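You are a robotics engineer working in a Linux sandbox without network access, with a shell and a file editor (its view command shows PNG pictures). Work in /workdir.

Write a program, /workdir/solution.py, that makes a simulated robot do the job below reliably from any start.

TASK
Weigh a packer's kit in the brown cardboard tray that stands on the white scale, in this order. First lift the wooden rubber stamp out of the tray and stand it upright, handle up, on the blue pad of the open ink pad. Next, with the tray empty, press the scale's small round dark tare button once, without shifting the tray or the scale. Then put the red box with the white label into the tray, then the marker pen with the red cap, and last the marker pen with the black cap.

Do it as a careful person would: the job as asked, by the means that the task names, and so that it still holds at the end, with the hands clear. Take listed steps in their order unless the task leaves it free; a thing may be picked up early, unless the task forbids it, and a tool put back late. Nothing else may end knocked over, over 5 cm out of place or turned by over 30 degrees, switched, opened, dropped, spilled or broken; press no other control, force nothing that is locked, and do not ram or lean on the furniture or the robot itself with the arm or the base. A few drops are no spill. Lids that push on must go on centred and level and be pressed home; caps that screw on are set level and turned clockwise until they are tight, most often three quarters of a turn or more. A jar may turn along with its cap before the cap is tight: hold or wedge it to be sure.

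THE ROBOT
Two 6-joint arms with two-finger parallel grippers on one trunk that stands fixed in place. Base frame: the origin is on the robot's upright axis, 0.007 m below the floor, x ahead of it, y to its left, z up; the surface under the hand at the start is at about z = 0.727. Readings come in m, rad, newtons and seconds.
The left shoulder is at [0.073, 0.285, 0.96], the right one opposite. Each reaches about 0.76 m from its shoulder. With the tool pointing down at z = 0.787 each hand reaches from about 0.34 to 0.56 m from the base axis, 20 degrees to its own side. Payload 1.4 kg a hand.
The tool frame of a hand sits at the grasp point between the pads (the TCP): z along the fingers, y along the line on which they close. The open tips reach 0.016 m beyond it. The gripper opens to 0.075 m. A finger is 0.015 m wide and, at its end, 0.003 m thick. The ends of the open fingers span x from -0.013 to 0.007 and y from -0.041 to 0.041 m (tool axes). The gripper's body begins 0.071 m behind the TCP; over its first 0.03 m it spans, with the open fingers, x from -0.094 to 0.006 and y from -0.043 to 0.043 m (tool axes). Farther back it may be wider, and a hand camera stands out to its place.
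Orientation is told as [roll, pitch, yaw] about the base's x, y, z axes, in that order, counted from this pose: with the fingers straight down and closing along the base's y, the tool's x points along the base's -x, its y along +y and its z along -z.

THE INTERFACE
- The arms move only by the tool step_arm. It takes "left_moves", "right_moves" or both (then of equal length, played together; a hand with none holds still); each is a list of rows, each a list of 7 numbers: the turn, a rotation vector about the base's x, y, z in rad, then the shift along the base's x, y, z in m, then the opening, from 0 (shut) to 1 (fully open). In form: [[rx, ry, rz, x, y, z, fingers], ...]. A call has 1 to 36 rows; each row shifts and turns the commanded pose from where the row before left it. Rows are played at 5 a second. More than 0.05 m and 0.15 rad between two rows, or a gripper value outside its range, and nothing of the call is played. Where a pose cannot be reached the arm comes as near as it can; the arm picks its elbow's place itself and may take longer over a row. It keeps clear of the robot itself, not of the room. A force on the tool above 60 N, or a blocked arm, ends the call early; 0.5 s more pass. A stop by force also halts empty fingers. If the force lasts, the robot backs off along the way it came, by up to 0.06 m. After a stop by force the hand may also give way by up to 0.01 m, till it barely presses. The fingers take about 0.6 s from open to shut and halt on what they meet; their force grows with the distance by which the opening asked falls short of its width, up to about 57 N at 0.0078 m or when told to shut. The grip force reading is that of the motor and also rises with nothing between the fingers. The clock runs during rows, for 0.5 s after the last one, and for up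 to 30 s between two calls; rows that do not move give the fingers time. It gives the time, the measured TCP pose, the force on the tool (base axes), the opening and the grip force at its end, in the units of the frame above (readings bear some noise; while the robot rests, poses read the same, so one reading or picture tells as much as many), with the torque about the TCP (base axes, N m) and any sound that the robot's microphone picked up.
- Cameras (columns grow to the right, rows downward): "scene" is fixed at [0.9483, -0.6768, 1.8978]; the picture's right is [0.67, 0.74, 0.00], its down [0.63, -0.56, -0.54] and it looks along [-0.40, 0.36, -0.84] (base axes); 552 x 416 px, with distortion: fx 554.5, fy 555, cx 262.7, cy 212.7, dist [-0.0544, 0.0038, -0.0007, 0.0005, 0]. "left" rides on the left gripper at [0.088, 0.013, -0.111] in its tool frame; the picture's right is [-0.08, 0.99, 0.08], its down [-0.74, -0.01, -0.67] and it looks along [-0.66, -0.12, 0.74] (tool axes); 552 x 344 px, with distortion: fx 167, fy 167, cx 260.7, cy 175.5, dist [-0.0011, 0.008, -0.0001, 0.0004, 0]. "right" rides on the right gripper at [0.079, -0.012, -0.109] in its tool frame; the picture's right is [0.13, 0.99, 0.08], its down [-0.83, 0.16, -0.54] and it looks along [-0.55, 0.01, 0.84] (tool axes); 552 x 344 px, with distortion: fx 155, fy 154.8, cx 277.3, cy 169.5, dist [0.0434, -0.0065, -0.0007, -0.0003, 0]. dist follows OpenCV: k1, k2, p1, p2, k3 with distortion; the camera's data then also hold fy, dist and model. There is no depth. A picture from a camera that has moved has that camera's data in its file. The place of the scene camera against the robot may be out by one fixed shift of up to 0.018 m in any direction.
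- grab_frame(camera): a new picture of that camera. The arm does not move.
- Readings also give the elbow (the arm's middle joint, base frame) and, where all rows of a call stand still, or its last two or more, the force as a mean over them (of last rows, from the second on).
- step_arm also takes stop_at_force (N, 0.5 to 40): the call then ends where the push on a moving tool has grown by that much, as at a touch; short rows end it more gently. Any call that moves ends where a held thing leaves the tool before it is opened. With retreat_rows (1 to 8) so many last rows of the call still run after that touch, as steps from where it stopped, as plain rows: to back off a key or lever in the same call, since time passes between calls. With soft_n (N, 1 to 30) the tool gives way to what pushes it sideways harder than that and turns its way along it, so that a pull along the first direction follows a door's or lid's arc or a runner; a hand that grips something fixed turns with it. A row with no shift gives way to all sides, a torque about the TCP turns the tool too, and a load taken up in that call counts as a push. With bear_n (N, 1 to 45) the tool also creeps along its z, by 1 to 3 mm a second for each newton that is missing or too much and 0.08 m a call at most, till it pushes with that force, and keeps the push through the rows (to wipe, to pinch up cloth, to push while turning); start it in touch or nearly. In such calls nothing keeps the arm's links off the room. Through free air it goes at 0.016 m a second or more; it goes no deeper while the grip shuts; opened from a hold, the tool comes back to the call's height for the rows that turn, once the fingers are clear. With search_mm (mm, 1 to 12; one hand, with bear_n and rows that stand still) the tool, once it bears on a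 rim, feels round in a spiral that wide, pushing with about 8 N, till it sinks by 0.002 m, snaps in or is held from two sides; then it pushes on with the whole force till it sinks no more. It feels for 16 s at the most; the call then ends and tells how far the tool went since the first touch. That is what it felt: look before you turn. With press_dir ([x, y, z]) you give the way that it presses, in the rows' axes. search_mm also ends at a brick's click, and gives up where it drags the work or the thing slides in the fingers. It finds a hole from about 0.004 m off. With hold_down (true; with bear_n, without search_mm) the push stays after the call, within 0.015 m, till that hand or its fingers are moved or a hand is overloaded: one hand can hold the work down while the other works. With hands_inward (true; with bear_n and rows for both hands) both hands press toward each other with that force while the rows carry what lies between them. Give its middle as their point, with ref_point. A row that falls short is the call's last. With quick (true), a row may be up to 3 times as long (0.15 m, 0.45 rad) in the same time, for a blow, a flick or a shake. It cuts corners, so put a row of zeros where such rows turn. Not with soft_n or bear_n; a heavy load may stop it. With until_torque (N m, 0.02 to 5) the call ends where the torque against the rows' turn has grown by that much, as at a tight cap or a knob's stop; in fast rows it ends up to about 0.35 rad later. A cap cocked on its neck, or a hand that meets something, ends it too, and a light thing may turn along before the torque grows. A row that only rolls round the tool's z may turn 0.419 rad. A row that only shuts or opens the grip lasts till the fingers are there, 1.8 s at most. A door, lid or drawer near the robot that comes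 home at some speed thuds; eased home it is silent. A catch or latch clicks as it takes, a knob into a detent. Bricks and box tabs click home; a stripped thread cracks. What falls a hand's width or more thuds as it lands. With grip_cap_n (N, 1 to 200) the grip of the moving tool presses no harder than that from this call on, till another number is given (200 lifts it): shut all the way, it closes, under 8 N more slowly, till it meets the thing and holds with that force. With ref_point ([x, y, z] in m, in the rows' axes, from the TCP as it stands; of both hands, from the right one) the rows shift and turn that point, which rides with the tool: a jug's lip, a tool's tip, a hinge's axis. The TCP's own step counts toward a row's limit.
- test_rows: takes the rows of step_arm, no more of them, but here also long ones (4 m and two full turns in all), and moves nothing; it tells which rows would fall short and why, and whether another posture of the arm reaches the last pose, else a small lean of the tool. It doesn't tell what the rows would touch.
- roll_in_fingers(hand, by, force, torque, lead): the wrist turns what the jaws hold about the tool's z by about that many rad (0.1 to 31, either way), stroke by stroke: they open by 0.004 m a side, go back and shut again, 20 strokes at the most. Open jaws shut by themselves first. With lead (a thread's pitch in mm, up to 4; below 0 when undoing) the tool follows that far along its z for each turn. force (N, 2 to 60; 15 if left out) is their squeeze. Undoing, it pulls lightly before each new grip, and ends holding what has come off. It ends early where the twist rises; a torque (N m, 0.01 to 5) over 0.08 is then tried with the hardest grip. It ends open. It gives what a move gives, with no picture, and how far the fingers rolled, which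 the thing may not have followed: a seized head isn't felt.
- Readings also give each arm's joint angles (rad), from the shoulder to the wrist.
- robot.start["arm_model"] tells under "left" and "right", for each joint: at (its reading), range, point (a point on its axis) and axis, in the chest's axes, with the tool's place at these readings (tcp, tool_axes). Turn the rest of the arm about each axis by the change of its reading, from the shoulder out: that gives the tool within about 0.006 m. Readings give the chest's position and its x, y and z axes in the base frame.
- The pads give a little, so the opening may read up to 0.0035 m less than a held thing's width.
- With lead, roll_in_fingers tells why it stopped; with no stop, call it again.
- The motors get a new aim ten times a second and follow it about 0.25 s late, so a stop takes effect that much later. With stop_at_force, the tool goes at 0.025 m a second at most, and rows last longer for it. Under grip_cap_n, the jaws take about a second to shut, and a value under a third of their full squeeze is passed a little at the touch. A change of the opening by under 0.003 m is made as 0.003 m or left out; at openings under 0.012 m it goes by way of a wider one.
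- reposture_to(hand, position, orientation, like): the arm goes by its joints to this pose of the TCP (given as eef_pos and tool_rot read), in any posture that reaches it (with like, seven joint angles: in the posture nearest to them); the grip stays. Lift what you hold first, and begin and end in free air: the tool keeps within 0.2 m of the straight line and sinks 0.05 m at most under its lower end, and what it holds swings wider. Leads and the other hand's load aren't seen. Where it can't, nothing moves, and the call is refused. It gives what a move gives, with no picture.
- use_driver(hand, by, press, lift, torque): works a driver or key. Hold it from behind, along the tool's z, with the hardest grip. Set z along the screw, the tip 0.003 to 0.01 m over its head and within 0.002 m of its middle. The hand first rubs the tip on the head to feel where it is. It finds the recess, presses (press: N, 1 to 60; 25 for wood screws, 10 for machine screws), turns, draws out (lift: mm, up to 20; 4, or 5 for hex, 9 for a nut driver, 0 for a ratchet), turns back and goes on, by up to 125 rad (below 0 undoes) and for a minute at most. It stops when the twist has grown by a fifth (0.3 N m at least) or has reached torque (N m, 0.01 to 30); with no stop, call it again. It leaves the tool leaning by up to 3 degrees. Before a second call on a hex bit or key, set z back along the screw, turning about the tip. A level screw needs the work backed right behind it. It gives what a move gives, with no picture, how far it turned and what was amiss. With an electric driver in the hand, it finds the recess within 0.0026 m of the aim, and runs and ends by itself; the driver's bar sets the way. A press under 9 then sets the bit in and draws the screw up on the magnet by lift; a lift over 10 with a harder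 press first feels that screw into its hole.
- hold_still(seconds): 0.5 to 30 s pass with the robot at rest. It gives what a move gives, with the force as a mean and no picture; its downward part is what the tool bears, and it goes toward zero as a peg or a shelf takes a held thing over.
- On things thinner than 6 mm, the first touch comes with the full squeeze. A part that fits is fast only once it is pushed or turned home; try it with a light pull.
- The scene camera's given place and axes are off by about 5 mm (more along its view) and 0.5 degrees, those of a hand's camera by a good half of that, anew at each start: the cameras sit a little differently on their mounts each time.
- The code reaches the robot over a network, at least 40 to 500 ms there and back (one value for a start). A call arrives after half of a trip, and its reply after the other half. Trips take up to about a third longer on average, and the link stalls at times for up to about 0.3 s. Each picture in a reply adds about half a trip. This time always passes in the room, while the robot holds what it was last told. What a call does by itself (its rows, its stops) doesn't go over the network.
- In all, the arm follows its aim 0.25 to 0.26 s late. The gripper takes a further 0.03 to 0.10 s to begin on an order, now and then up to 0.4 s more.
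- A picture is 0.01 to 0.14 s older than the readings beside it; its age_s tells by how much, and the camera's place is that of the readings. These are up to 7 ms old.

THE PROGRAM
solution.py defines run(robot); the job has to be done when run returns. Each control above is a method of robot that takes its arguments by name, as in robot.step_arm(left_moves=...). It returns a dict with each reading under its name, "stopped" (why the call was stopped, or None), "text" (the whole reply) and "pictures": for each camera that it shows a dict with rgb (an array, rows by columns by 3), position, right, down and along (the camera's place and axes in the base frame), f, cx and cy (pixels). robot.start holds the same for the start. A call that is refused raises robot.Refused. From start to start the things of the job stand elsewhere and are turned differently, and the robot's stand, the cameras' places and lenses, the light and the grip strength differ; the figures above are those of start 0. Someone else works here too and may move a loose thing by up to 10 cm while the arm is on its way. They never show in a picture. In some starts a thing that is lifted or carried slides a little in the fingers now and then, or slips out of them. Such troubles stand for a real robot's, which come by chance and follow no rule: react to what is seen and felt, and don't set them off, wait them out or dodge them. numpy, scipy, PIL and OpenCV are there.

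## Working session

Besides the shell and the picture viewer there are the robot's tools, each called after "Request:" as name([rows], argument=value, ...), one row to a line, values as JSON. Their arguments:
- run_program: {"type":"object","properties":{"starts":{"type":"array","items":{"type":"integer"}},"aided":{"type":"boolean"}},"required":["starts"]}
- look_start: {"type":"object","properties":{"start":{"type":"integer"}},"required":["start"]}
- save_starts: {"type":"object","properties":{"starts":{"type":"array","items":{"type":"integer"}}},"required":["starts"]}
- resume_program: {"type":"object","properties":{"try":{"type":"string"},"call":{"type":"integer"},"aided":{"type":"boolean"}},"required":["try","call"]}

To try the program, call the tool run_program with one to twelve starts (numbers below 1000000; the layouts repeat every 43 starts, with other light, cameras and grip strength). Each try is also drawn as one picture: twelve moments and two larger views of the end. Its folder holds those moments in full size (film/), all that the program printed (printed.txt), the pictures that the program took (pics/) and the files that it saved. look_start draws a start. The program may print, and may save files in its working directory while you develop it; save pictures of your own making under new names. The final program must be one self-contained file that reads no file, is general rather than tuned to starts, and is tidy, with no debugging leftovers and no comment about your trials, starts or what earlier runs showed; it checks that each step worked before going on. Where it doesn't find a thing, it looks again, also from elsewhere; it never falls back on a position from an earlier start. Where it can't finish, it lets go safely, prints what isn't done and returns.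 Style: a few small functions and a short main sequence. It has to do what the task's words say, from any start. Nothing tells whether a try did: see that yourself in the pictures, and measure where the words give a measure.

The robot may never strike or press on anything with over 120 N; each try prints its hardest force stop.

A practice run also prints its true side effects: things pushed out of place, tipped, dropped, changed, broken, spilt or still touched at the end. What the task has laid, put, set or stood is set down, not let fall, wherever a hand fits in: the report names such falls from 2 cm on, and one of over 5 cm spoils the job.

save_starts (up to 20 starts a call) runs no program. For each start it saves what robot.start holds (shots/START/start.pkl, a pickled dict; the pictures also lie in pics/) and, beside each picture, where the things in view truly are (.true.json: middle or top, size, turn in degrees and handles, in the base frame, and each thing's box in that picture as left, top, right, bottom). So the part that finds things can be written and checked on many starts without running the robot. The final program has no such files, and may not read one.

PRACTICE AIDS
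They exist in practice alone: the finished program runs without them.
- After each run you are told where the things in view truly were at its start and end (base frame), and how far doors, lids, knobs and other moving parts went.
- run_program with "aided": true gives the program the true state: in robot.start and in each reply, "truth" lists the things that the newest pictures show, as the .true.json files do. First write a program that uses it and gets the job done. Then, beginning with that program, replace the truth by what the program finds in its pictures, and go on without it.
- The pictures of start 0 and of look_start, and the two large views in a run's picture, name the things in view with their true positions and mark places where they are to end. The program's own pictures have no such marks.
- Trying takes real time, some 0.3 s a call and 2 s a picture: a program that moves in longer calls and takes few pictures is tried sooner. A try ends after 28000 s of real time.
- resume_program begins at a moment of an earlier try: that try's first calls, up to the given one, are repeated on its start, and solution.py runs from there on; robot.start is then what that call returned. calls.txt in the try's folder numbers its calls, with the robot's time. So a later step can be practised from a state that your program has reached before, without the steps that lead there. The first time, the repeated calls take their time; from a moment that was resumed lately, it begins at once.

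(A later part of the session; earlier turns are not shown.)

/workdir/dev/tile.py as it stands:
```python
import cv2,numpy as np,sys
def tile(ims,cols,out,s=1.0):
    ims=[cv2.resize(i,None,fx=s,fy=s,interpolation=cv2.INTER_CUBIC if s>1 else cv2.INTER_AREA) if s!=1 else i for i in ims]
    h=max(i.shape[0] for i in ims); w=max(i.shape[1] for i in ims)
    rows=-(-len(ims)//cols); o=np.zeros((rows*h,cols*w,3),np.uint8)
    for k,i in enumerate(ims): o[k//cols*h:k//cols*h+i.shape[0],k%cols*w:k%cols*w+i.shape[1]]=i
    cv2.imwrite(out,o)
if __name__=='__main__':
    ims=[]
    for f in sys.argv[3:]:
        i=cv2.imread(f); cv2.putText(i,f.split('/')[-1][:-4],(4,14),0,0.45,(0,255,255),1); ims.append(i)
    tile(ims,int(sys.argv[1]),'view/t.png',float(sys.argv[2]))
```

```bash
cd /workdir; cat dev/tr.sh; grep -n "box" runs/029_start14/trace.txt | head -3; awk 'NR>=18 && NR<=75' runs/029_start14/trace.txt | cut -c1-200
```

```text
#!/bin/bash
# tr.sh run from to : trace lines by call number
awk -v a=$2 -v b=$3 '{ if ($1+0>0) n=$1+0; if (n>=a && n<=b) print }' /workdir/runs/$1/trace.txt | cut -c1-${4:-170}
1:survey [] 0.7127889344510171 {'tray': '(405 469 731|126 -0 -0)', 'ink pad': '(182 497 727|133 -0 -0)', 'box': '(519 283 730|-125 -0 0)', 'red pen': '(601 429 722|-19 0 0)', 'black pen': '(475 783 722|-62 0 0)', 'scale': '(406 468 731|125 -0 -0)', 'stamp': '(405 469 774|126 -0 -0)'}
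2:2 look left tray True 0/1 tra0.96 ink0.91 box0.92 red0.67 bla0.96 sca0.95 sta0.78 (404 469 731|126 -0 -0) err[-1.0 3.9 -1.7 6.8 -7.6 -1.1]
3:3 look right tray True 0/1 tra0.97 ink0.65 box0.86 red0.70 sca0.96 sta0.62 (405 468 731|126 -0 0) err[-0.9 0.1 1.0 5.3 -8.8 -3.4]
42   fingers 0.0 18.2 F [-2.7, 0.6, 0.3] t 73.5
45 look left scale True 0/1 tra0.98 red0.46 sca0.97 (405 467 731|126 -0 0) err[-0.6 4.4 -1.7 8.4 -3.8 -4.2]
48   crept [-0.1 -0.2 0.2 1.4 0.0 0.7] F [-0.1, -0.1, 1.5]
   ! 51 {'heard': 'click'}
52 PLAN box ('left', '(0 0 21|-90 0 180)', array([ -5.,   4.,   1., -29.]))
54   fingers 0.075 0.1 F [2.9, -0.5, -1.1] t 92.0
56 look left box True 0/1 tra0.63 box0.98 red0.92 sca0.91 (519 284 730|-125 -0 0) err[0.4 4.3 -1.9 6.6 -1.1 -5.4]
59 look left box True 0/1 tra0.34 box0.98 red0.84 sca0.85 (520 284 730|-125 -0 0) err[0.4 4.5 -1.8 7.2 -2.8 -5.1]
64   crept [-0.1 -0.1 -0.0 -0.1 0.3 -5.3] F [6.9, 1.9, 10.5]
64   crept [-0.1 -0.1 -0.0 -6.4 -8.7 -5.3] F [6.9, 1.9, 10.5]
64   crept [9.0 -6.4 -0.0 -9.7 -13.4 -17.2] F [6.9, 1.9, 10.5]
While bringing the box: the fingers did not get down round the box
67   fingers 0.0747 0.0 F [7.3, -0.4, 8.9] t 109.5
73 look left box True 0/1 tra0.32 box0.98 red0.85 sca0.79 (521 284 730|-124 -0 0) err[-0.0 4.5 -2.2 0.6 -10.7 -7.6]
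73 PLAN box ('left', '(0 0 21|-90 0 180)', array([ -3.,   5.,   0., -29.]))
75 look left box True 0/1 tra0.36 box0.98 red0.92 sca0.89 (519 284 730|-125 -0 0) err[0.4 4.6 -1.8 5.0 -3.3 -6.9]
79 look left box True 0/1 tra0.35 box0.99 red0.84 sca0.89 (520 284 730|-125 -0 0) err[0.4 4.5 -1.6 7.4 -1.3 -5.2]
84   crept [0.0 0.2 -0.0 -0.2 0.1 -5.5] F [-11.6, -0.3, 8.4]
84   crept [0.0 0.2 -0.0 -6.5 -8.9 -5.5] F [-11.6, -0.3, 8.4]
84   crept [9.1 -6.1 -0.0 -9.8 -13.6 -17.4] F [-11.6, -0.3, 8.4]
While bringing the box: the fingers did not get down round the box
87   fingers 0.0747 0.0 F [-6.9, -0.8, 8.3] t 136.9
93 look left box True 0/1 tra0.29 box0.98 red0.85 sca0.73 (521 284 730|-124 -0 0) err[-0.0 4.5 -2.1 1.1 -10.2 -7.6]
93 PLAN box ('left', '(0 0 21|-90 0 180)', array([ -3.,   5.,   0., -29.]))
95 look left box True 0/1 tra0.48 box0.98 red0.91 sca0.90 (520 285 730|-125 -0 0) err[0.3 4.6 -1.9 4.8 -3.3 -6.7]
98 look left box True 0/1 tra0.33 box0.98 red0.84 sca0.83 (520 285 730|-125 -0 0) err[0.3 4.5 -1.7 6.6 -1.3 -5.3]
103   crept [-0.1 0.1 -0.1 0.3 0.3 -5.4] F [2.9, -1.5, 9.8]
103   crept [-0.1 0.1 -0.1 -6.1 -8.7 -5.4] F [2.9, -1.5, 9.8]
103   crept [8.9 -6.2 -0.0 -9.3 -13.4 -17.3] F [2.9, -1.5, 9.8]
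While bringing the box: the fingers did not get down round the box
106   fingers 0.0747 0.1 F [3.1, -0.7, 7.8] t 163.6
112 look left box True 0/1 tra0.29 box0.98 red0.85 sca0.71 (521 285 730|-125 -0 0) err[0.0 4.5 -2.4 0.7 -11.0 -7.3]
112 PLAN box ('left', '(0 1 22|-90 20 180)', array([  0.,  22., -11., -31.]))
114 look left box True 0/1 box0.98 red0.79 (519 284 730|-125 -0 0) err[0.8 4.2 -1.7 6.2 -4.5 -11.4]
117 look left box True 0/1 box0.98 red0.78 (519 285 730|-125 -0 0) err[0.7 4.2 -1.6 7.1 -2.8 -10.6]
126   crept [-0.1 -0.4 0.0 0.8 0.6 1.3] F [-3.2, 0.1, -0.6]
128   fingers 0.0687 5.9 F [-2.2, 0.6, -0.4] t 194.0
131 look left tray True 0/1 tra0.88 red0.63 sca0.54 box0.68 (404 469 731|125 -0 -0) err[-2.4 3.3 -1.8 9.8 -12.8 -7.1] (6 -0 20|-90 -0 161)
134 look left tray True 0/1 tra0.96 ink0.87 red0.36 sca0.97 box0.78 (404 469 731|126 -0 -0) err[-2.5 3.0 -1.5 8.7 -11.7 -7.2] (7 -0 20|-90 -0 161)
137 look left tray True 0/1 tra0.98 ink0.87 red0.19 sca0.97 box0.76 (404 468 731|126 -0 -0) err[-2.5 3.1 -1.5 8.8 -11.9 -7.3] (7 -0 20|-90 -0 161)
139 look left tray True 0/1 tra0.91 ink0.64 sca0.97 box0.72 (404 468 731|126 -0 -0) err[-2.5 3.3 -1.5 9.0 -12.7 -7.6] (7 -0 20|-90 -0 161)
141   crept [0.1 -0.1 -0.1 0.0 0.0 -1.4] F [0.5, 0.3, 1.8]
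143   fingers 0.0747 0.1 F [-1.0, -1.8, 1.3] t 214.7
147 look left box True 0/5 0/5 tra0.88 ink0.90 red0.44 sca0.92 box0.73 (392 459 751|-144 -0 0) err[-2.3 3.0 -1.5 7.6 -13.6 -8.4]
147 PLAN red pen ('left', '(4 -2 11|178 10 168)', array([ 10.,  18.,   7., -30.]))
149 look left red pen True 0/1 tra0.58 red0.87 sca0.92 (600 433 722|-18 0 0) err[-2.1 4.9 -3.2 -6.9 -21.2 -16.8]
149 PLAN red pen ('left', '(-16 -2 11|178 10 168)', array([ 12.,  20.,   7., -29.]))
151 look left red pen True 0/1 tra0.72 red0.86 sca0.93 (599 431 722|-18 0 0) err[-1.6 4.4 -3.0 -0.7 -17.7 -17.0]
154 look left red pen True 0/1 tra0.65 red0.82 sca0.89 (599 430 722|-19 0 0) err[-1.1 3.7 -2.7 2.7 -15.7 -14.6]
157   crept [0.0 -0.3 0.0 1.3 -0.1 0.4] F [-3.3, 0.4, 2.0]
163   fingers 0.0162 16.5 F [-6.0, -0.8, 3.5] t 252.1
166 look left tray True 0/1 tra0.89 ink0.68 sca0.96 box0.84 red0.61 (404 469 731|126 -0 -0) err[-2.6 4.4 -2.1 10.7 -12.7 -12.4] (-12 -0 10|-179 -10 168)
169 look left tray True 0/1 tra0.90 ink0.61 sca0.98 box0.76 red0.75 (403 469 731|126 -0 -0) err[-2.3 4.1 -1.1 8.0 -11.0 -11.2] (-12 -0 10|-179 -10 168)
172 look left tray True 0/1 tra0.89 ink0.48 sca0.97 box0.61 red0.77 (403 469 731|126 -0 -0) err[-2.2 4.2 -1.0 7.9 -10.9 -11.4] (-12 -0 10|-179 -10 168)
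175 look left tray True 0/1 tra0.90 ink0.20 sca0.97 box0.63 red0.60 (403 469 731|126 -0 -0) err[-2.2 3.9 -1.1 8.2 -11.4 -10.8] (-13 -0 11|-180 -9 168)
177   crept [-0.3 0.0 -0.2 -0.7 -1.4 -1.1] F [0.0, -0.8, 1.6]
179   fingers 0.0231 0.0 F [-0.2, -1.2, 2.2] t 274.1
183 look left red pen True 0/1 tra0.90 ink0.62 sca0.98 box0.68 red0.89 (440 494 745|-54 -0 -0) err[-2.3 3.9 -1.2 7.7 -12.1 -11.9]
```

Request:
run_program(starts=[24,25,26,27,29,31,32,37,38,39,40,41])

```text
start 24: the program ran to its end; ended at 376 s after 218 calls; force stops 0; side effects: none; picture: runs/030_start24/film.png
truly, at the start (base frame, m): rubber stamp middle [0.442, 0.004, 0.774], turned 79.0 degrees; ink pad top [0.362, 0.199, 0.727], turned -39.0 degrees; packing scale tare button middle [0.321, -0.029, 0.732], slid to -0.0 (shut 0.0, open 0.002); sealed box of zip bags middle [0.337, -0.288, 0.73], turned -160.0 degrees; packing tray middle [0.442, 0.004, 0.756], turned 79.0 degrees; marker pen middle [0.569, -0.276, 0.722], turned -47.0 degrees; marker pen middle [0.66, 0.099, 0.722], turned -52.0 degrees; ink pad middle [0.384, 0.227, 0.721], turned -39.0 degrees; packing scale middle [0.416, 0.009, 0.722], turned -101.0 degrees
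truly, at the end (base frame, m): rubber stamp middle [0.362, 0.2, 0.766], turned -40.0 degrees; ink pad top [0.362, 0.199, 0.727], turned -39.0 degrees; packing scale tare button middle [0.321, -0.029, 0.732], slid to -0.0 (shut 0.0, open 0.002); sealed box of zip bags middle [0.424, 0.004, 0.752], turned -11.0 degrees; packing tray middle [0.439, 0.0, 0.756], turned 79.0 degrees; marker pen middle [0.491, -0.007, 0.743], turned 82.0 degrees; marker pen middle [0.471, -0.003, 0.743], turned -98.0 degrees; ink pad middle [0.384, 0.227, 0.721], turned -39.0 degrees; wooden bench dog middle [0.558, -0.644, 0.736], turned 84.0 degrees
truly, parts that move: packing scale tare button slides from 0 (shut) to 2 (open) mm: -0 at the start, -0 to 0.8 on the way, -0 at the end
While bringing the box: the box cannot be set down as it is held
Done.
calls 218 robot time 372.2 cpu 83

start 25: the program ran to its end; ended at 342 s after 185 calls; force stops 0; side effects: none; picture: runs/030_start25/film.png
truly, at the start (base frame, m): rubber stamp middle [0.461, 0.085, 0.784], turned 91.0 degrees; ink pad top [0.423, 0.308, 0.737], turned 138.0 degrees; packing scale tare button middle [0.35, 0.028, 0.742], slid to -0.0 (shut 0.0, open 0.002); sealed box of zip bags middle [0.38, -0.153, 0.741], turned 80.0 degrees; packing tray middle [0.461, 0.085, 0.766], turned 91.0 degrees; marker pen middle [0.543, -0.181, 0.732], turned 54.0 degrees; marker pen middle [0.652, 0.324, 0.732], turned -49.0 degrees; ink pad middle [0.399, 0.282, 0.731], turned 138.0 degrees; packing scale middle [0.435, 0.084, 0.732], turned -89.0 degrees
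truly, at the end (base frame, m): rubber stamp middle [0.425, 0.311, 0.776], turned 140.0 degrees; ink pad top [0.423, 0.308, 0.737], turned 138.0 degrees; packing scale tare button middle [0.35, 0.028, 0.742], slid to -0.0 (shut 0.0, open 0.002); sealed box of zip bags middle [0.443, 0.082, 0.763], turned -179.0 degrees; packing tray middle [0.461, 0.082, 0.766], turned 91.0 degrees; marker pen middle [0.509, 0.087, 0.754], turned 93.0 degrees; marker pen middle [0.489, 0.08, 0.753], turned -87.0 degrees; ink pad middle [0.399, 0.282, 0.731], turned 138.0 degrees; wooden bench dog middle [0.638, -0.492, 0.746], turned 93.0 degrees
truly, parts that move: packing scale tare button slides from 0 (shut) to 2 (open) mm: -0 at the start, -0 to 0.8 on the way, -0 at the end
While bringing the box: the box has moved
Done.
calls 185 robot time 334.6 cpu 81

start 26: the program ran to its end; ended at 352 s after 172 calls; force stops 0; side effects: none; picture: runs/030_start26/film.png
truly, at the start (base frame, m): rubber stamp middle [0.428, 0.123, 0.773], turned 90.0 degrees; ink pad top [0.441, 0.335, 0.726], turned 103.0 degrees; packing scale tare button middle [0.316, 0.068, 0.731], slid to -0.0 (shut 0.0, open 0.002); sealed box of zip bags middle [0.329, -0.111, 0.73], turned 106.0 degrees; packing tray middle [0.428, 0.123, 0.755], turned 90.0 degrees; marker pen middle [0.524, -0.198, 0.721], turned -96.0 degrees; marker pen middle [0.574, 0.343, 0.721], turned -1.0 degrees; ink pad middle [0.406, 0.326, 0.72], turned 103.0 degrees; packing scale middle [0.402, 0.123, 0.721], turned -90.0 degrees
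truly, at the end (base frame, m): rubber stamp middle [0.443, 0.334, 0.765], turned 104.0 degrees; ink pad top [0.441, 0.335, 0.726], turned 103.0 degrees; packing scale tare button middle [0.316, 0.068, 0.731], slid to -0.0 (shut 0.0, open 0.002); sealed box of zip bags middle [0.414, 0.123, 0.752], turned 180.0 degrees; packing tray middle [0.428, 0.123, 0.755], turned 90.0 degrees; marker pen middle [0.47, 0.121, 0.744], turned -91.0 degrees; marker pen middle [0.469, 0.118, 0.761], turned -90.0 degrees; ink pad middle [0.406, 0.326, 0.72], turned 103.0 degrees; wooden bench dog middle [0.618, -0.547, 0.735], turned 90.0 degrees; packing scale middle [0.402, 0.123, 0.721], turned -90.0 degrees
truly, parts that move: packing scale tare button slides from 0 (shut) to 2 (open) mm: -0 at the start, -0 to 0.8 on the way, -0 at the end
Done.
calls 172 robot time 345.1 cpu 84

start 27: the program ran to its end; ended at 326 s after 178 calls; force stops 0; side effects: none; picture: runs/030_start27/film.png
truly, at the start (base frame, m): rubber stamp middle [0.452, -0.174, 0.782], turned 91.0 degrees; ink pad top [0.455, 0.164, 0.735], turned 113.0 degrees; packing scale tare button middle [0.341, -0.231, 0.74], slid to -0.0 (shut 0.0, open 0.002); sealed box of zip bags middle [0.397, -0.378, 0.738], turned -174.0 degrees; packing tray middle [0.452, -0.174, 0.764], turned 91.0 degrees; marker pen middle [0.616, -0.311, 0.73], turned 123.0 degrees; marker pen middle [0.612, -0.114, 0.73], turned 108.0 degrees; packing scale middle [0.426, -0.174, 0.73], turned -89.0 degrees; ink pad middle [0.422, 0.15, 0.729], turned 113.0 degrees
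truly, at the end (base frame, m): rubber stamp middle [0.464, 0.168, 0.774], turned 114.0 degrees; ink pad top [0.455, 0.164, 0.735], turned 113.0 degrees; packing scale tare button middle [0.341, -0.231, 0.74], slid to -0.0 (shut 0.0, open 0.002); sealed box of zip bags middle [0.467, -0.173, 0.76], turned -179.0 degrees; packing tray middle [0.45, -0.173, 0.764], turned 91.0 degrees; marker pen middle [0.409, -0.17, 0.752], turned -91.0 degrees; marker pen middle [0.424, -0.172, 0.762], turned 91.0 degrees; ink pad middle [0.422, 0.15, 0.729], turned 113.0 degrees; packing scale middle [0.426, -0.174, 0.73], turned -89.0 degrees; wooden bench dog middle [0.671, -0.536, 0.744], turned 95.0 degrees
truly, parts that move: packing scale tare button slides from 0 (shut) to 2 (open) mm: -0 at the start, -0 to 0.9 on the way, -0 at the end
While bringing the red pen: the red pen has moved
Done.
calls 178 robot time 322.2 cpu 86

start 29: the program ran to its end; ended at 372 s after 184 calls; force stops 0; side effects: none; picture: runs/030_start29/film.png
truly, at the start (base frame, m): rubber stamp middle [0.46, -0.017, 0.789], turned 78.0 degrees; ink pad top [0.278, 0.21, 0.742], turned 2.0 degrees; packing scale tare button middle [0.339, -0.047, 0.747], slid to -0.0 (shut 0.0, open 0.002); sealed box of zip bags middle [0.304, -0.297, 0.745], turned 17.0 degrees; packing tray middle [0.46, -0.017, 0.771], turned 78.0 degrees; marker pen middle [0.639, -0.183, 0.737], turned 136.0 degrees; marker pen middle [0.602, 0.1, 0.737], turned 95.0 degrees; ink pad middle [0.277, 0.246, 0.736], turned 2.0 degrees; packing scale middle [0.434, -0.012, 0.737], turned -102.0 degrees
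truly, at the end (base frame, m): rubber stamp middle [0.284, 0.216, 0.781], turned -174.0 degrees; ink pad top [0.278, 0.21, 0.742], turned 2.0 degrees; packing scale tare button middle [0.339, -0.047, 0.747], slid to -0.0 (shut 0.0, open 0.002); sealed box of zip bags middle [0.443, -0.013, 0.767], turned 169.0 degrees; packing tray middle [0.461, -0.016, 0.771], turned 79.0 degrees; marker pen middle [0.504, -0.021, 0.758], turned -100.0 degrees; marker pen middle [0.485, -0.022, 0.76], turned 79.0 degrees; ink pad middle [0.277, 0.246, 0.736], turned 2.0 degrees; wooden bench dog middle [0.609, -0.575, 0.751], turned 93.0 degrees
truly, parts that move: packing scale tare button slides from 0 (shut) to 2 (open) mm: -0 at the start, -0 to 0.8 on the way, -0 at the end
Done.
calls 184 robot time 367.9 cpu 91

start 31: the program ran to its end; ended at 355 s after 213 calls; force stops 0; side effects: none; picture: runs/030_start31/film.png
truly, at the start (base frame, m): rubber stamp middle [0.406, -0.078, 0.778], turned 88.0 degrees; ink pad top [0.361, 0.205, 0.731], turned 115.0 degrees; packing scale tare button middle [0.292, -0.129, 0.736], slid to -0.0 (shut 0.0, open 0.002); sealed box of zip bags middle [0.421, -0.266, 0.735], turned -126.0 degrees; packing tray middle [0.406, -0.078, 0.76], turned 88.0 degrees; marker pen middle [0.619, -0.38, 0.726], turned 177.0 degrees; marker pen middle [0.544, -0.03, 0.726], turned -77.0 degrees; ink pad middle [0.328, 0.19, 0.725], turned 115.0 degrees; packing scale middle [0.38, -0.077, 0.726], turned -92.0 degrees
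truly, at the end (base frame, m): rubber stamp middle [0.362, 0.203, 0.77], turned 115.0 degrees; ink pad top [0.361, 0.205, 0.731], turned 115.0 degrees; packing scale tare button middle [0.292, -0.129, 0.736], slid to -0.0 (shut 0.0, open 0.002); sealed box of zip bags middle [0.392, -0.077, 0.757], turned -2.0 degrees; packing tray middle [0.408, -0.078, 0.76], turned 88.0 degrees; marker pen middle [0.439, -0.079, 0.748], turned -93.0 degrees; marker pen middle [0.461, -0.081, 0.749], turned -93.0 degrees; ink pad middle [0.328, 0.19, 0.725], turned 115.0 degrees; wooden bench dog middle [0.63, -0.529, 0.74], turned 95.0 degrees; packing scale middle [0.38, -0.077, 0.726], turned -92.0 degrees
truly, parts that move: packing scale tare button slides from 0 (shut) to 2 (open) mm: -0 at the start, -0 to 1.5 on the way, -0 at the end
While bringing the box: stopped in row 5 (right hand): the held thing left the tool; the commanded pose is now the measured one
While bringing the red pen: stopped in row 15 (right hand): the held thing left the tool; the commanded pose is now the measured one
Done.
calls 213 robot time 351.2 cpu 86

start 32: the program ran to its end; ended at 335 s after 179 calls; force stops 0; side effects: none; picture: runs/030_start32/film.png
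truly, at the start (base frame, m): rubber stamp middle [0.426, 0.094, 0.773], turned 104.0 degrees; ink pad top [0.31, 0.261, 0.726], turned -54.0 degrees; packing scale tare button middle [0.331, 0.012, 0.732], slid to -0.0 (shut 0.0, open 0.002); sealed box of zip bags middle [0.485, -0.083, 0.73], turned 67.0 degrees; packing tray middle [0.426, 0.094, 0.755], turned 104.0 degrees; marker pen middle [0.677, -0.127, 0.722], turned 74.0 degrees; marker pen middle [0.643, 0.26, 0.722], turned 15.0 degrees; ink pad middle [0.339, 0.282, 0.72], turned -54.0 degrees; packing scale middle [0.401, 0.087, 0.721], turned -76.0 degrees
truly, at the end (base frame, m): rubber stamp middle [0.313, 0.26, 0.765], turned 126.0 degrees; ink pad top [0.31, 0.261, 0.727], turned -54.0 degrees; packing scale tare button middle [0.331, 0.012, 0.732], slid to -0.0 (shut 0.0, open 0.002); sealed box of zip bags middle [0.4, 0.089, 0.752], turned -167.0 degrees; packing tray middle [0.417, 0.093, 0.755], turned 103.0 degrees; marker pen middle [0.465, 0.106, 0.743], turned 105.0 degrees; marker pen middle [0.444, 0.098, 0.742], turned -75.0 degrees; ink pad middle [0.339, 0.282, 0.721], turned -54.0 degrees
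truly, parts that move: packing scale tare button slides from 0 (shut) to 2 (open) mm: -0 at the start, -0 to 1.2 on the way, -0 at the end
Done.
calls 179 robot time 329.1 cpu 67

start 37: the program ran to its end; ended at 373 s after 165 calls; force stops 0; side effects: none; picture: runs/030_start37/film.png
truly, at the start (base frame, m): rubber stamp middle [0.372, -0.002, 0.779], turned 81.0 degrees; ink pad top [0.39, 0.147, 0.732], turned 3.0 degrees; packing scale tare button middle [0.253, -0.038, 0.737], slid to -0.0 (shut 0.0, open 0.002); sealed box of zip bags middle [0.384, -0.193, 0.735], turned 53.0 degrees; packing tray middle [0.372, -0.002, 0.761], turned 81.0 degrees; marker pen middle [0.561, -0.251, 0.727], turned -46.0 degrees; marker pen middle [0.545, 0.291, 0.727], turned -174.0 degrees; ink pad middle [0.388, 0.183, 0.726], turned 3.0 degrees; packing scale middle [0.346, 0.002, 0.727], turned -99.0 degrees
truly, at the end (base frame, m): rubber stamp middle [0.388, 0.15, 0.771], turned 2.0 degrees; ink pad top [0.39, 0.147, 0.732], turned 3.0 degrees; packing scale tare button middle [0.253, -0.038, 0.737], slid to -0.0 (shut 0.0, open 0.002); sealed box of zip bags middle [0.359, 0.0, 0.757], turned 171.0 degrees; packing tray middle [0.373, -0.003, 0.761], turned 81.0 degrees; marker pen middle [0.416, -0.008, 0.749], turned 80.0 degrees; marker pen middle [0.414, -0.013, 0.766], turned 80.0 degrees; ink pad middle [0.388, 0.183, 0.726], turned 3.0 degrees; wooden bench dog middle [0.64, -0.563, 0.741], turned 91.0 degrees
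truly, parts that move: packing scale tare button slides from 0 (shut) to 2 (open) mm: -0 at the start, -0 to 1.4 on the way, -0 at the end
Done.
calls 165 robot time 360.4 cpu 94

start 38: the program ran to its end; ended at 346 s after 183 calls; force stops 0; side effects: none; picture: runs/030_start38/film.png
truly, at the start (base frame, m): rubber stamp middle [0.432, 0.146, 0.771], turned 92.0 degrees; ink pad top [0.416, 0.349, 0.725], turned 74.0 degrees; packing scale tare button middle [0.321, 0.087, 0.73], slid to -0.0 (shut 0.0, open 0.002); sealed box of zip bags middle [0.373, -0.152, 0.728], turned 81.0 degrees; packing tray middle [0.432, 0.146, 0.753], turned 92.0 degrees; marker pen middle [0.604, -0.165, 0.72], turned -94.0 degrees; marker pen middle [0.618, 0.211, 0.72], turned 56.0 degrees; packing scale middle [0.406, 0.145, 0.719], turned -88.0 degrees; ink pad middle [0.381, 0.359, 0.719], turned 74.0 degrees
truly, at the end (base frame, m): rubber stamp middle [0.416, 0.35, 0.764], turned 76.0 degrees; ink pad top [0.416, 0.349, 0.725], turned 74.0 degrees; packing scale tare button middle [0.321, 0.087, 0.73], slid to -0.0 (shut 0.0, open 0.002); sealed box of zip bags middle [0.444, 0.147, 0.75], turned 2.0 degrees; packing tray middle [0.431, 0.146, 0.753], turned 92.0 degrees; marker pen middle [0.391, 0.143, 0.742], turned -88.0 degrees; marker pen middle [0.397, 0.146, 0.757], turned 90.0 degrees; ink pad middle [0.381, 0.359, 0.719], turned 74.0 degrees; packing scale middle [0.406, 0.145, 0.719], turned -88.0 degrees; wooden bench dog middle [0.647, -0.508, 0.733], turned 92.0 degrees
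truly, parts that move: packing scale tare button slides from 0 (shut) to 2 (open) mm: -0 at the start, -0 to 1.4 on the way, -0 at the end
While bringing the red pen: the red pen has moved
Done.
calls 183 robot time 336.1 cpu 87

start 39: the program ran to its end; ended at 333 s after 156 calls; force stops 0; side effects: none; picture: runs/030_start39/film.png
truly, at the start (base frame, m): rubber stamp middle [0.469, 0.047, 0.79], turned 99.0 degrees; ink pad top [0.39, 0.193, 0.743], turned -14.0 degrees; packing scale tare button middle [0.367, -0.026, 0.748], slid to -0.0 (shut 0.0, open 0.002); sealed box of zip bags middle [0.381, -0.165, 0.747], turned -41.0 degrees; packing tray middle [0.469, 0.047, 0.772], turned 99.0 degrees; marker pen middle [0.614, -0.284, 0.738], turned -124.0 degrees; marker pen middle [0.717, 0.289, 0.738], turned -178.0 degrees; ink pad middle [0.399, 0.227, 0.737], turned -14.0 degrees; packing scale middle [0.443, 0.042, 0.738], turned -81.0 degrees
truly, at the end (base frame, m): rubber stamp middle [0.392, 0.192, 0.782], turned 166.0 degrees; ink pad top [0.391, 0.193, 0.743], turned -14.0 degrees; packing scale tare button middle [0.367, -0.026, 0.748], slid to -0.0 (shut 0.0, open 0.002); sealed box of zip bags middle [0.451, 0.05, 0.769], turned 11.0 degrees; packing tray middle [0.472, 0.052, 0.772], turned 100.0 degrees; marker pen middle [0.521, 0.064, 0.761], turned -81.0 degrees; marker pen middle [0.498, 0.059, 0.761], turned 102.0 degrees; ink pad middle [0.399, 0.227, 0.737], turned -14.0 degrees
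truly, parts that move: packing scale tare button slides from 0 (shut) to 2 (open) mm: -0 at the start, -0 to 1.3 on the way, -0 at the end
Done.
calls 156 robot time 326.3 cpu 80

start 40: the program ran to its end; ended at 370 s after 164 calls; force stops 0; side effects: none; picture: runs/030_start40/film.png
truly, at the start (base frame, m): rubber stamp middle [0.438, -0.116, 0.785], turned 97.0 degrees; ink pad top [0.383, 0.22, 0.738], turned -163.0 degrees; packing scale tare button middle [0.334, -0.184, 0.743], slid to -0.0 (shut 0.0, open 0.002); sealed box of zip bags middle [0.31, -0.35, 0.741], turned 95.0 degrees; packing tray middle [0.438, -0.116, 0.767], turned 97.0 degrees; marker pen middle [0.631, -0.304, 0.733], turned -177.0 degrees; marker pen middle [0.594, 0.054, 0.733], turned -140.0 degrees; packing scale middle [0.412, -0.119, 0.733], turned -83.0 degrees; ink pad middle [0.394, 0.185, 0.732], turned -163.0 degrees
truly, at the end (base frame, m): rubber stamp middle [0.385, 0.218, 0.777], turned -162.0 degrees; ink pad top [0.383, 0.22, 0.738], turned -163.0 degrees; packing scale tare button middle [0.334, -0.184, 0.743], slid to -0.0 (shut 0.0, open 0.002); sealed box of zip bags middle [0.422, -0.117, 0.763], turned -172.0 degrees; packing tray middle [0.438, -0.115, 0.767], turned 97.0 degrees; marker pen middle [0.483, -0.111, 0.754], turned -80.0 degrees; marker pen middle [0.465, -0.115, 0.753], turned -81.0 degrees; ink pad middle [0.394, 0.185, 0.732], turned -163.0 degrees; wooden bench dog middle [0.624, -0.575, 0.747], turned 89.0 degrees; packing scale middle [0.412, -0.119, 0.733], turned -83.0 degrees
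truly, parts that move: packing scale tare button slides from 0 (shut) to 2 (open) mm: -0 at the start, -0 to 0.9 on the way, -0 at the end
Done.
calls 164 robot time 367.7 cpu 91

start 41: the program ran to its end; ended at 285 s after 166 calls; force stops 0; side effects: none; picture: runs/030_start41/film.png
truly, at the start (base frame, m): rubber stamp middle [0.397, -0.216, 0.786], turned 102.0 degrees; ink pad top [0.37, -0.031, 0.739], turned -99.0 degrees; packing scale tare button middle [0.299, -0.293, 0.744], slid to -0.0 (shut 0.0, open 0.002); sealed box of zip bags middle [0.262, -0.48, 0.743], turned -85.0 degrees; packing tray middle [0.397, -0.216, 0.768], turned 102.0 degrees; marker pen middle [0.6, -0.364, 0.734], turned -123.0 degrees; marker pen middle [0.636, -0.114, 0.734], turned -48.0 degrees; ink pad middle [0.406, -0.037, 0.733], turned -99.0 degrees; packing scale middle [0.372, -0.221, 0.734], turned -78.0 degrees
truly, at the end (base frame, m): rubber stamp middle [0.373, -0.031, 0.778], turned 79.0 degrees; ink pad top [0.37, -0.031, 0.739], turned -99.0 degrees; packing scale tare button middle [0.299, -0.293, 0.744], slid to -0.0 (shut 0.0, open 0.002); sealed box of zip bags middle [0.382, -0.217, 0.765], turned -167.0 degrees; packing tray middle [0.397, -0.216, 0.768], turned 102.0 degrees; marker pen middle [0.437, -0.208, 0.756], turned -78.0 degrees; marker pen middle [0.438, -0.206, 0.774], turned -79.0 degrees; packing scale middle [0.372, -0.221, 0.734], turned -78.0 degrees; wooden bench dog middle [0.577, -0.595, 0.748], turned 90.0 degrees
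truly, parts that move: packing scale tare button slides from 0 (shut) to 2 (open) mm: -0 at the start, -0 to 1.6 on the way, -0 at the end
Done.
calls 166 robot time 279.8 cpu 67
```

```bash
cd /workdir; cat dev/gf.py; cat dev/replay.py; export OMP_NUM_THREADS=1 OPENBLAS_NUM_THREADS=1; python dev/gf.py 029_start14 57 70 left; python dev/gf.py 029_start14 115 129 left
```

```text
import sys,pickle,glob,numpy as np
d=glob.glob('/workdir/runs/'+sys.argv[1])[-1]; L=pickle.load(open(d+'/log.pkl','rb'))
h=sys.argv[4]
for i,(k,a,r) in enumerate(l[:3] for l in L):
    if int(sys.argv[2])<=i<=int(sys.argv[3]) and h+'_finger_gap' in r:
        print(i,k,{x:y for x,y in (a or {}).items() if 'moves' not in x},np.round(np.array(r[h+'_eef_pos'])*1000,1),r[h+'_finger_gap'],r[h+'_grip_force'],r[h+'_force'],r[h+'_wrist_torque'],r.get('heard'),r['time_s'])
"""replay.py rundir [new] [call numbers to draw]: re-run a try's program on its logged replies"""
import sys,pickle,glob,numpy as np,cv2
sys.path.insert(0,'/workdir/dev')
from tile import tile
d=glob.glob('/workdir/runs/'+sys.argv[1])[-1]; L=pickle.load(open(d+'/log.pkl','rb')); want=[int(a) for a in sys.argv[2:] if a.isdigit()]
class R:
    Refused=type('Refused',(Exception,),{}); start=L[0][2]; i=0
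    def __getattr__(s,k):
        def f(**a):
            s.i+=1
            if want and s.i>max(want): raise KeyboardInterrupt
            if k=='step_arm' and L[s.i][0]!=k: s.i-=1; return [l for l in L[:s.i+1] if l[0]==k][-1][2]
            while L[s.i][0]!=k: s.i+=1
            return L[s.i][2]
        return f
r=R(); ims=[]
def _SHOW(n,view,things):
    if r.i in want:
        rgb=list(L[r.i][2]['pictures'].values())[0]['rgb']; s=1.5; im=cv2.resize(rgb[...,::-1],None,fx=s,fy=s,interpolation=cv2.INTER_CUBIC)
        for k in things:
            for u in view.project(G['visible_edges'](view,k,things)[0]): cv2.circle(im,tuple(np.round(((u+.5)*s-.5)*8).astype(int)),4,(0,255,0),-1,cv2.LINE_AA,3)
        cv2.putText(im,str(r.i),(4,18),0,.6,(0,255,255),2); ims.append(im)
src=''.join(open(f).read() for f in sorted(glob.glob('/workdir/src/*.py'))+['/workdir/dev/tail.py']) if 'new' in sys.argv else open(d+'/solution.py').read()
G={'_SHOW':_SHOW}; exec(compile(src,'sol','exec'),G)
try: G['run'](r)
except KeyboardInterrupt: pass
if ims: tile(ims,2,'/workdir/view/t.png')
57 step_arm {} [512.4 285.1 809.7] 0.075 0.1 [-1.3, -0.2, 2.2] [0.03, 0.05, -0.01] None 98.3
58 step_arm {} [512.4 285.9 790.1] 0.075 0.0 [1.4, -0.7, 1.9] [0.06, 0.04, 0.04] None 99.4
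60 step_arm {} [518.6 295.3 788.3] 0.075 0.0 [-3.7, -0.5, 0.2] [0.04, 0.0, -0.02] None 101.8
61 step_arm {} [516.8 295.4 775.7] 0.0747 0.0 [-2.0, -1.1, 2.9] [0.1, -0.02, 0.01] None 102.9
62 step_arm {} [517.8 294.2 774.9] 0.0747 0.0 [0.6, -0.4, 3.1] [0.05, -0.07, 0.0] None 103.9
63 step_arm {} [518.1 295.2 773.8] 0.0747 0.0 [3.7, 0.0, 6.8] [0.19, 0.01, -0.01] None 104.9
64 step_arm {} [518.1 294.7 773.1] 0.0747 0.1 [6.9, 1.9, 10.5] [0.24, -0.1, -0.01] None 105.8
65 hold_still {'seconds': 0.5} [518.1 294.7 773.1] 0.0747 0.1 [7.9, -0.5, 9.0] [0.24, -0.03, 0.04] None 106.9
66 step_arm {} [518.1 294.7 773.1] 0.0747 0.1 [8.3, -0.7, 8.7] [0.25, -0.03, 0.05] None 108.5
67 hold_still {'seconds': 0.5} [518.1 294.7 773.1] 0.0747 0.0 [7.3, -0.4, 8.9] [0.21, -0.03, 0.03] None 109.5
68 step_arm {} [518.1 294.5 775.1] 0.0747 0.2 [4.5, 0.0, 2.8] [0.15, 0.02, 0.03] None 110.7
69 step_arm {} [517.5 295.4 776.3] 0.0747 0.1 [-2.1, 0.3, -0.4] [0.1, -0.01, 0.07] None 111.9
70 step_arm {} [518.7 294.1 781. ] 0.075 0.0 [-2.2, 0.0, -2.1] [-0.06, -0.03, 0.0] None 112.9
115 step_arm {} [513.9 286.9 816.3] 0.075 0.0 [-4.6, 1.1, 0.7] [-0.02, -0.03, 0.02] None 178.9
116 step_arm {} [513.  289.5 800.8] 0.075 0.1 [-4.9, -0.6, 1.8] [-0.03, 0.01, 0.03] None 180.1
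118 step_arm {} [518.6 295.8 794.9] 0.075 0.1 [-4.8, -1.6, 0.3] [0.02, -0.05, 0.08] None 182.4
119 step_arm {} [516.9 295.9 782.8] 0.075 0.0 [-2.8, -0.8, 0.5] [-0.01, 0.01, 0.03] None 183.5
120 step_arm {} [516.6 295.8 775.3] 0.075 0.1 [-0.4, -0.3, 0.9] [-0.02, 0.06, 0.01] None 184.5
121 step_arm {} [509.9 288.4 769. ] 0.075 0.0 [5.9, 2.0, -1.4] [-0.01, 0.03, -0.06] None 185.7
122 step_arm {} [509.7 286.4 775.9] 0.075 0.1 [5.7, 1.2, -1.3] [-0.02, 0.0, -0.07] None 186.7
123 step_arm {} [508.4 280.9 769.1] 0.075 0.3 [7.5, -0.5, -3.0] [-0.01, 0.02, -0.02] None 188.0
124 step_arm {} [509.3 280.1 764.8] 0.075 0.0 [0.8, 0.3, 0.5] [0.04, 0.03, -0.01] None 189.0
125 step_arm {} [508.2 282.2 761.1] 0.075 0.1 [-3.7, 0.2, 1.0] [0.01, -0.01, -0.07] None 190.0
126 step_arm {} [508.  280.5 761.5] 0.075 0.0 [-3.2, 0.1, -0.6] [-0.05, -0.04, 0.01] None 190.9
127 step_arm {'grip_cap_n': 1.5} [508.6 280.8 761.8] 0.0687 5.9 [-1.9, 0.9, -0.2] [-0.02, -0.06, 0.03] None 192.9
128 hold_still {'seconds': 0.5} [508.6 280.8 761.8] 0.0687 5.9 [-2.2, 0.6, -0.4] [0.02, -0.05, 0.04] None 194.0
129 step_arm {} [504.8 281.2 790.9] 0.0687 4.9 [-0.9, 0.5, -3.3] [-0.03, 0.0, 0.0] None 195.6
```

```bash
cd /workdir; export OMP_NUM_THREADS=1 OPENBLAS_NUM_THREADS=1; python dev/replay.py 029_start14 59 73 79 117 > /tmp/o.txt; tail -3 /tmp/o.txt | cut -c1-200; ls runs/029_start14 runs/029_start14/film
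```

```text
114 look left box True 0/1 box0.98 red0.79 (519 284 730|-125 -0 0) err[0.8 4.2 -1.7 6.2 -4.5 -11.4]
117 look left box True 0/1 box0.98 red0.78 (519 285 730|-125 -0 0) err[0.7 4.2 -1.6 7.1 -2.8 -10.6]
calls 117 robot time 180.1 cpu 41
runs/029_start14:
calls.txt
film
film.png
log.pkl
pics
printed.txt
solution.py
trace.txt

runs/029_start14/film:
00_0s.png
01_25s.png
02_48s.png
03_66s.png
04_91s.png
05_114s.png
06_150s.png
07_187s.png
08_243s.png
09_289s.png
10_348s.png
11_353s.png
```

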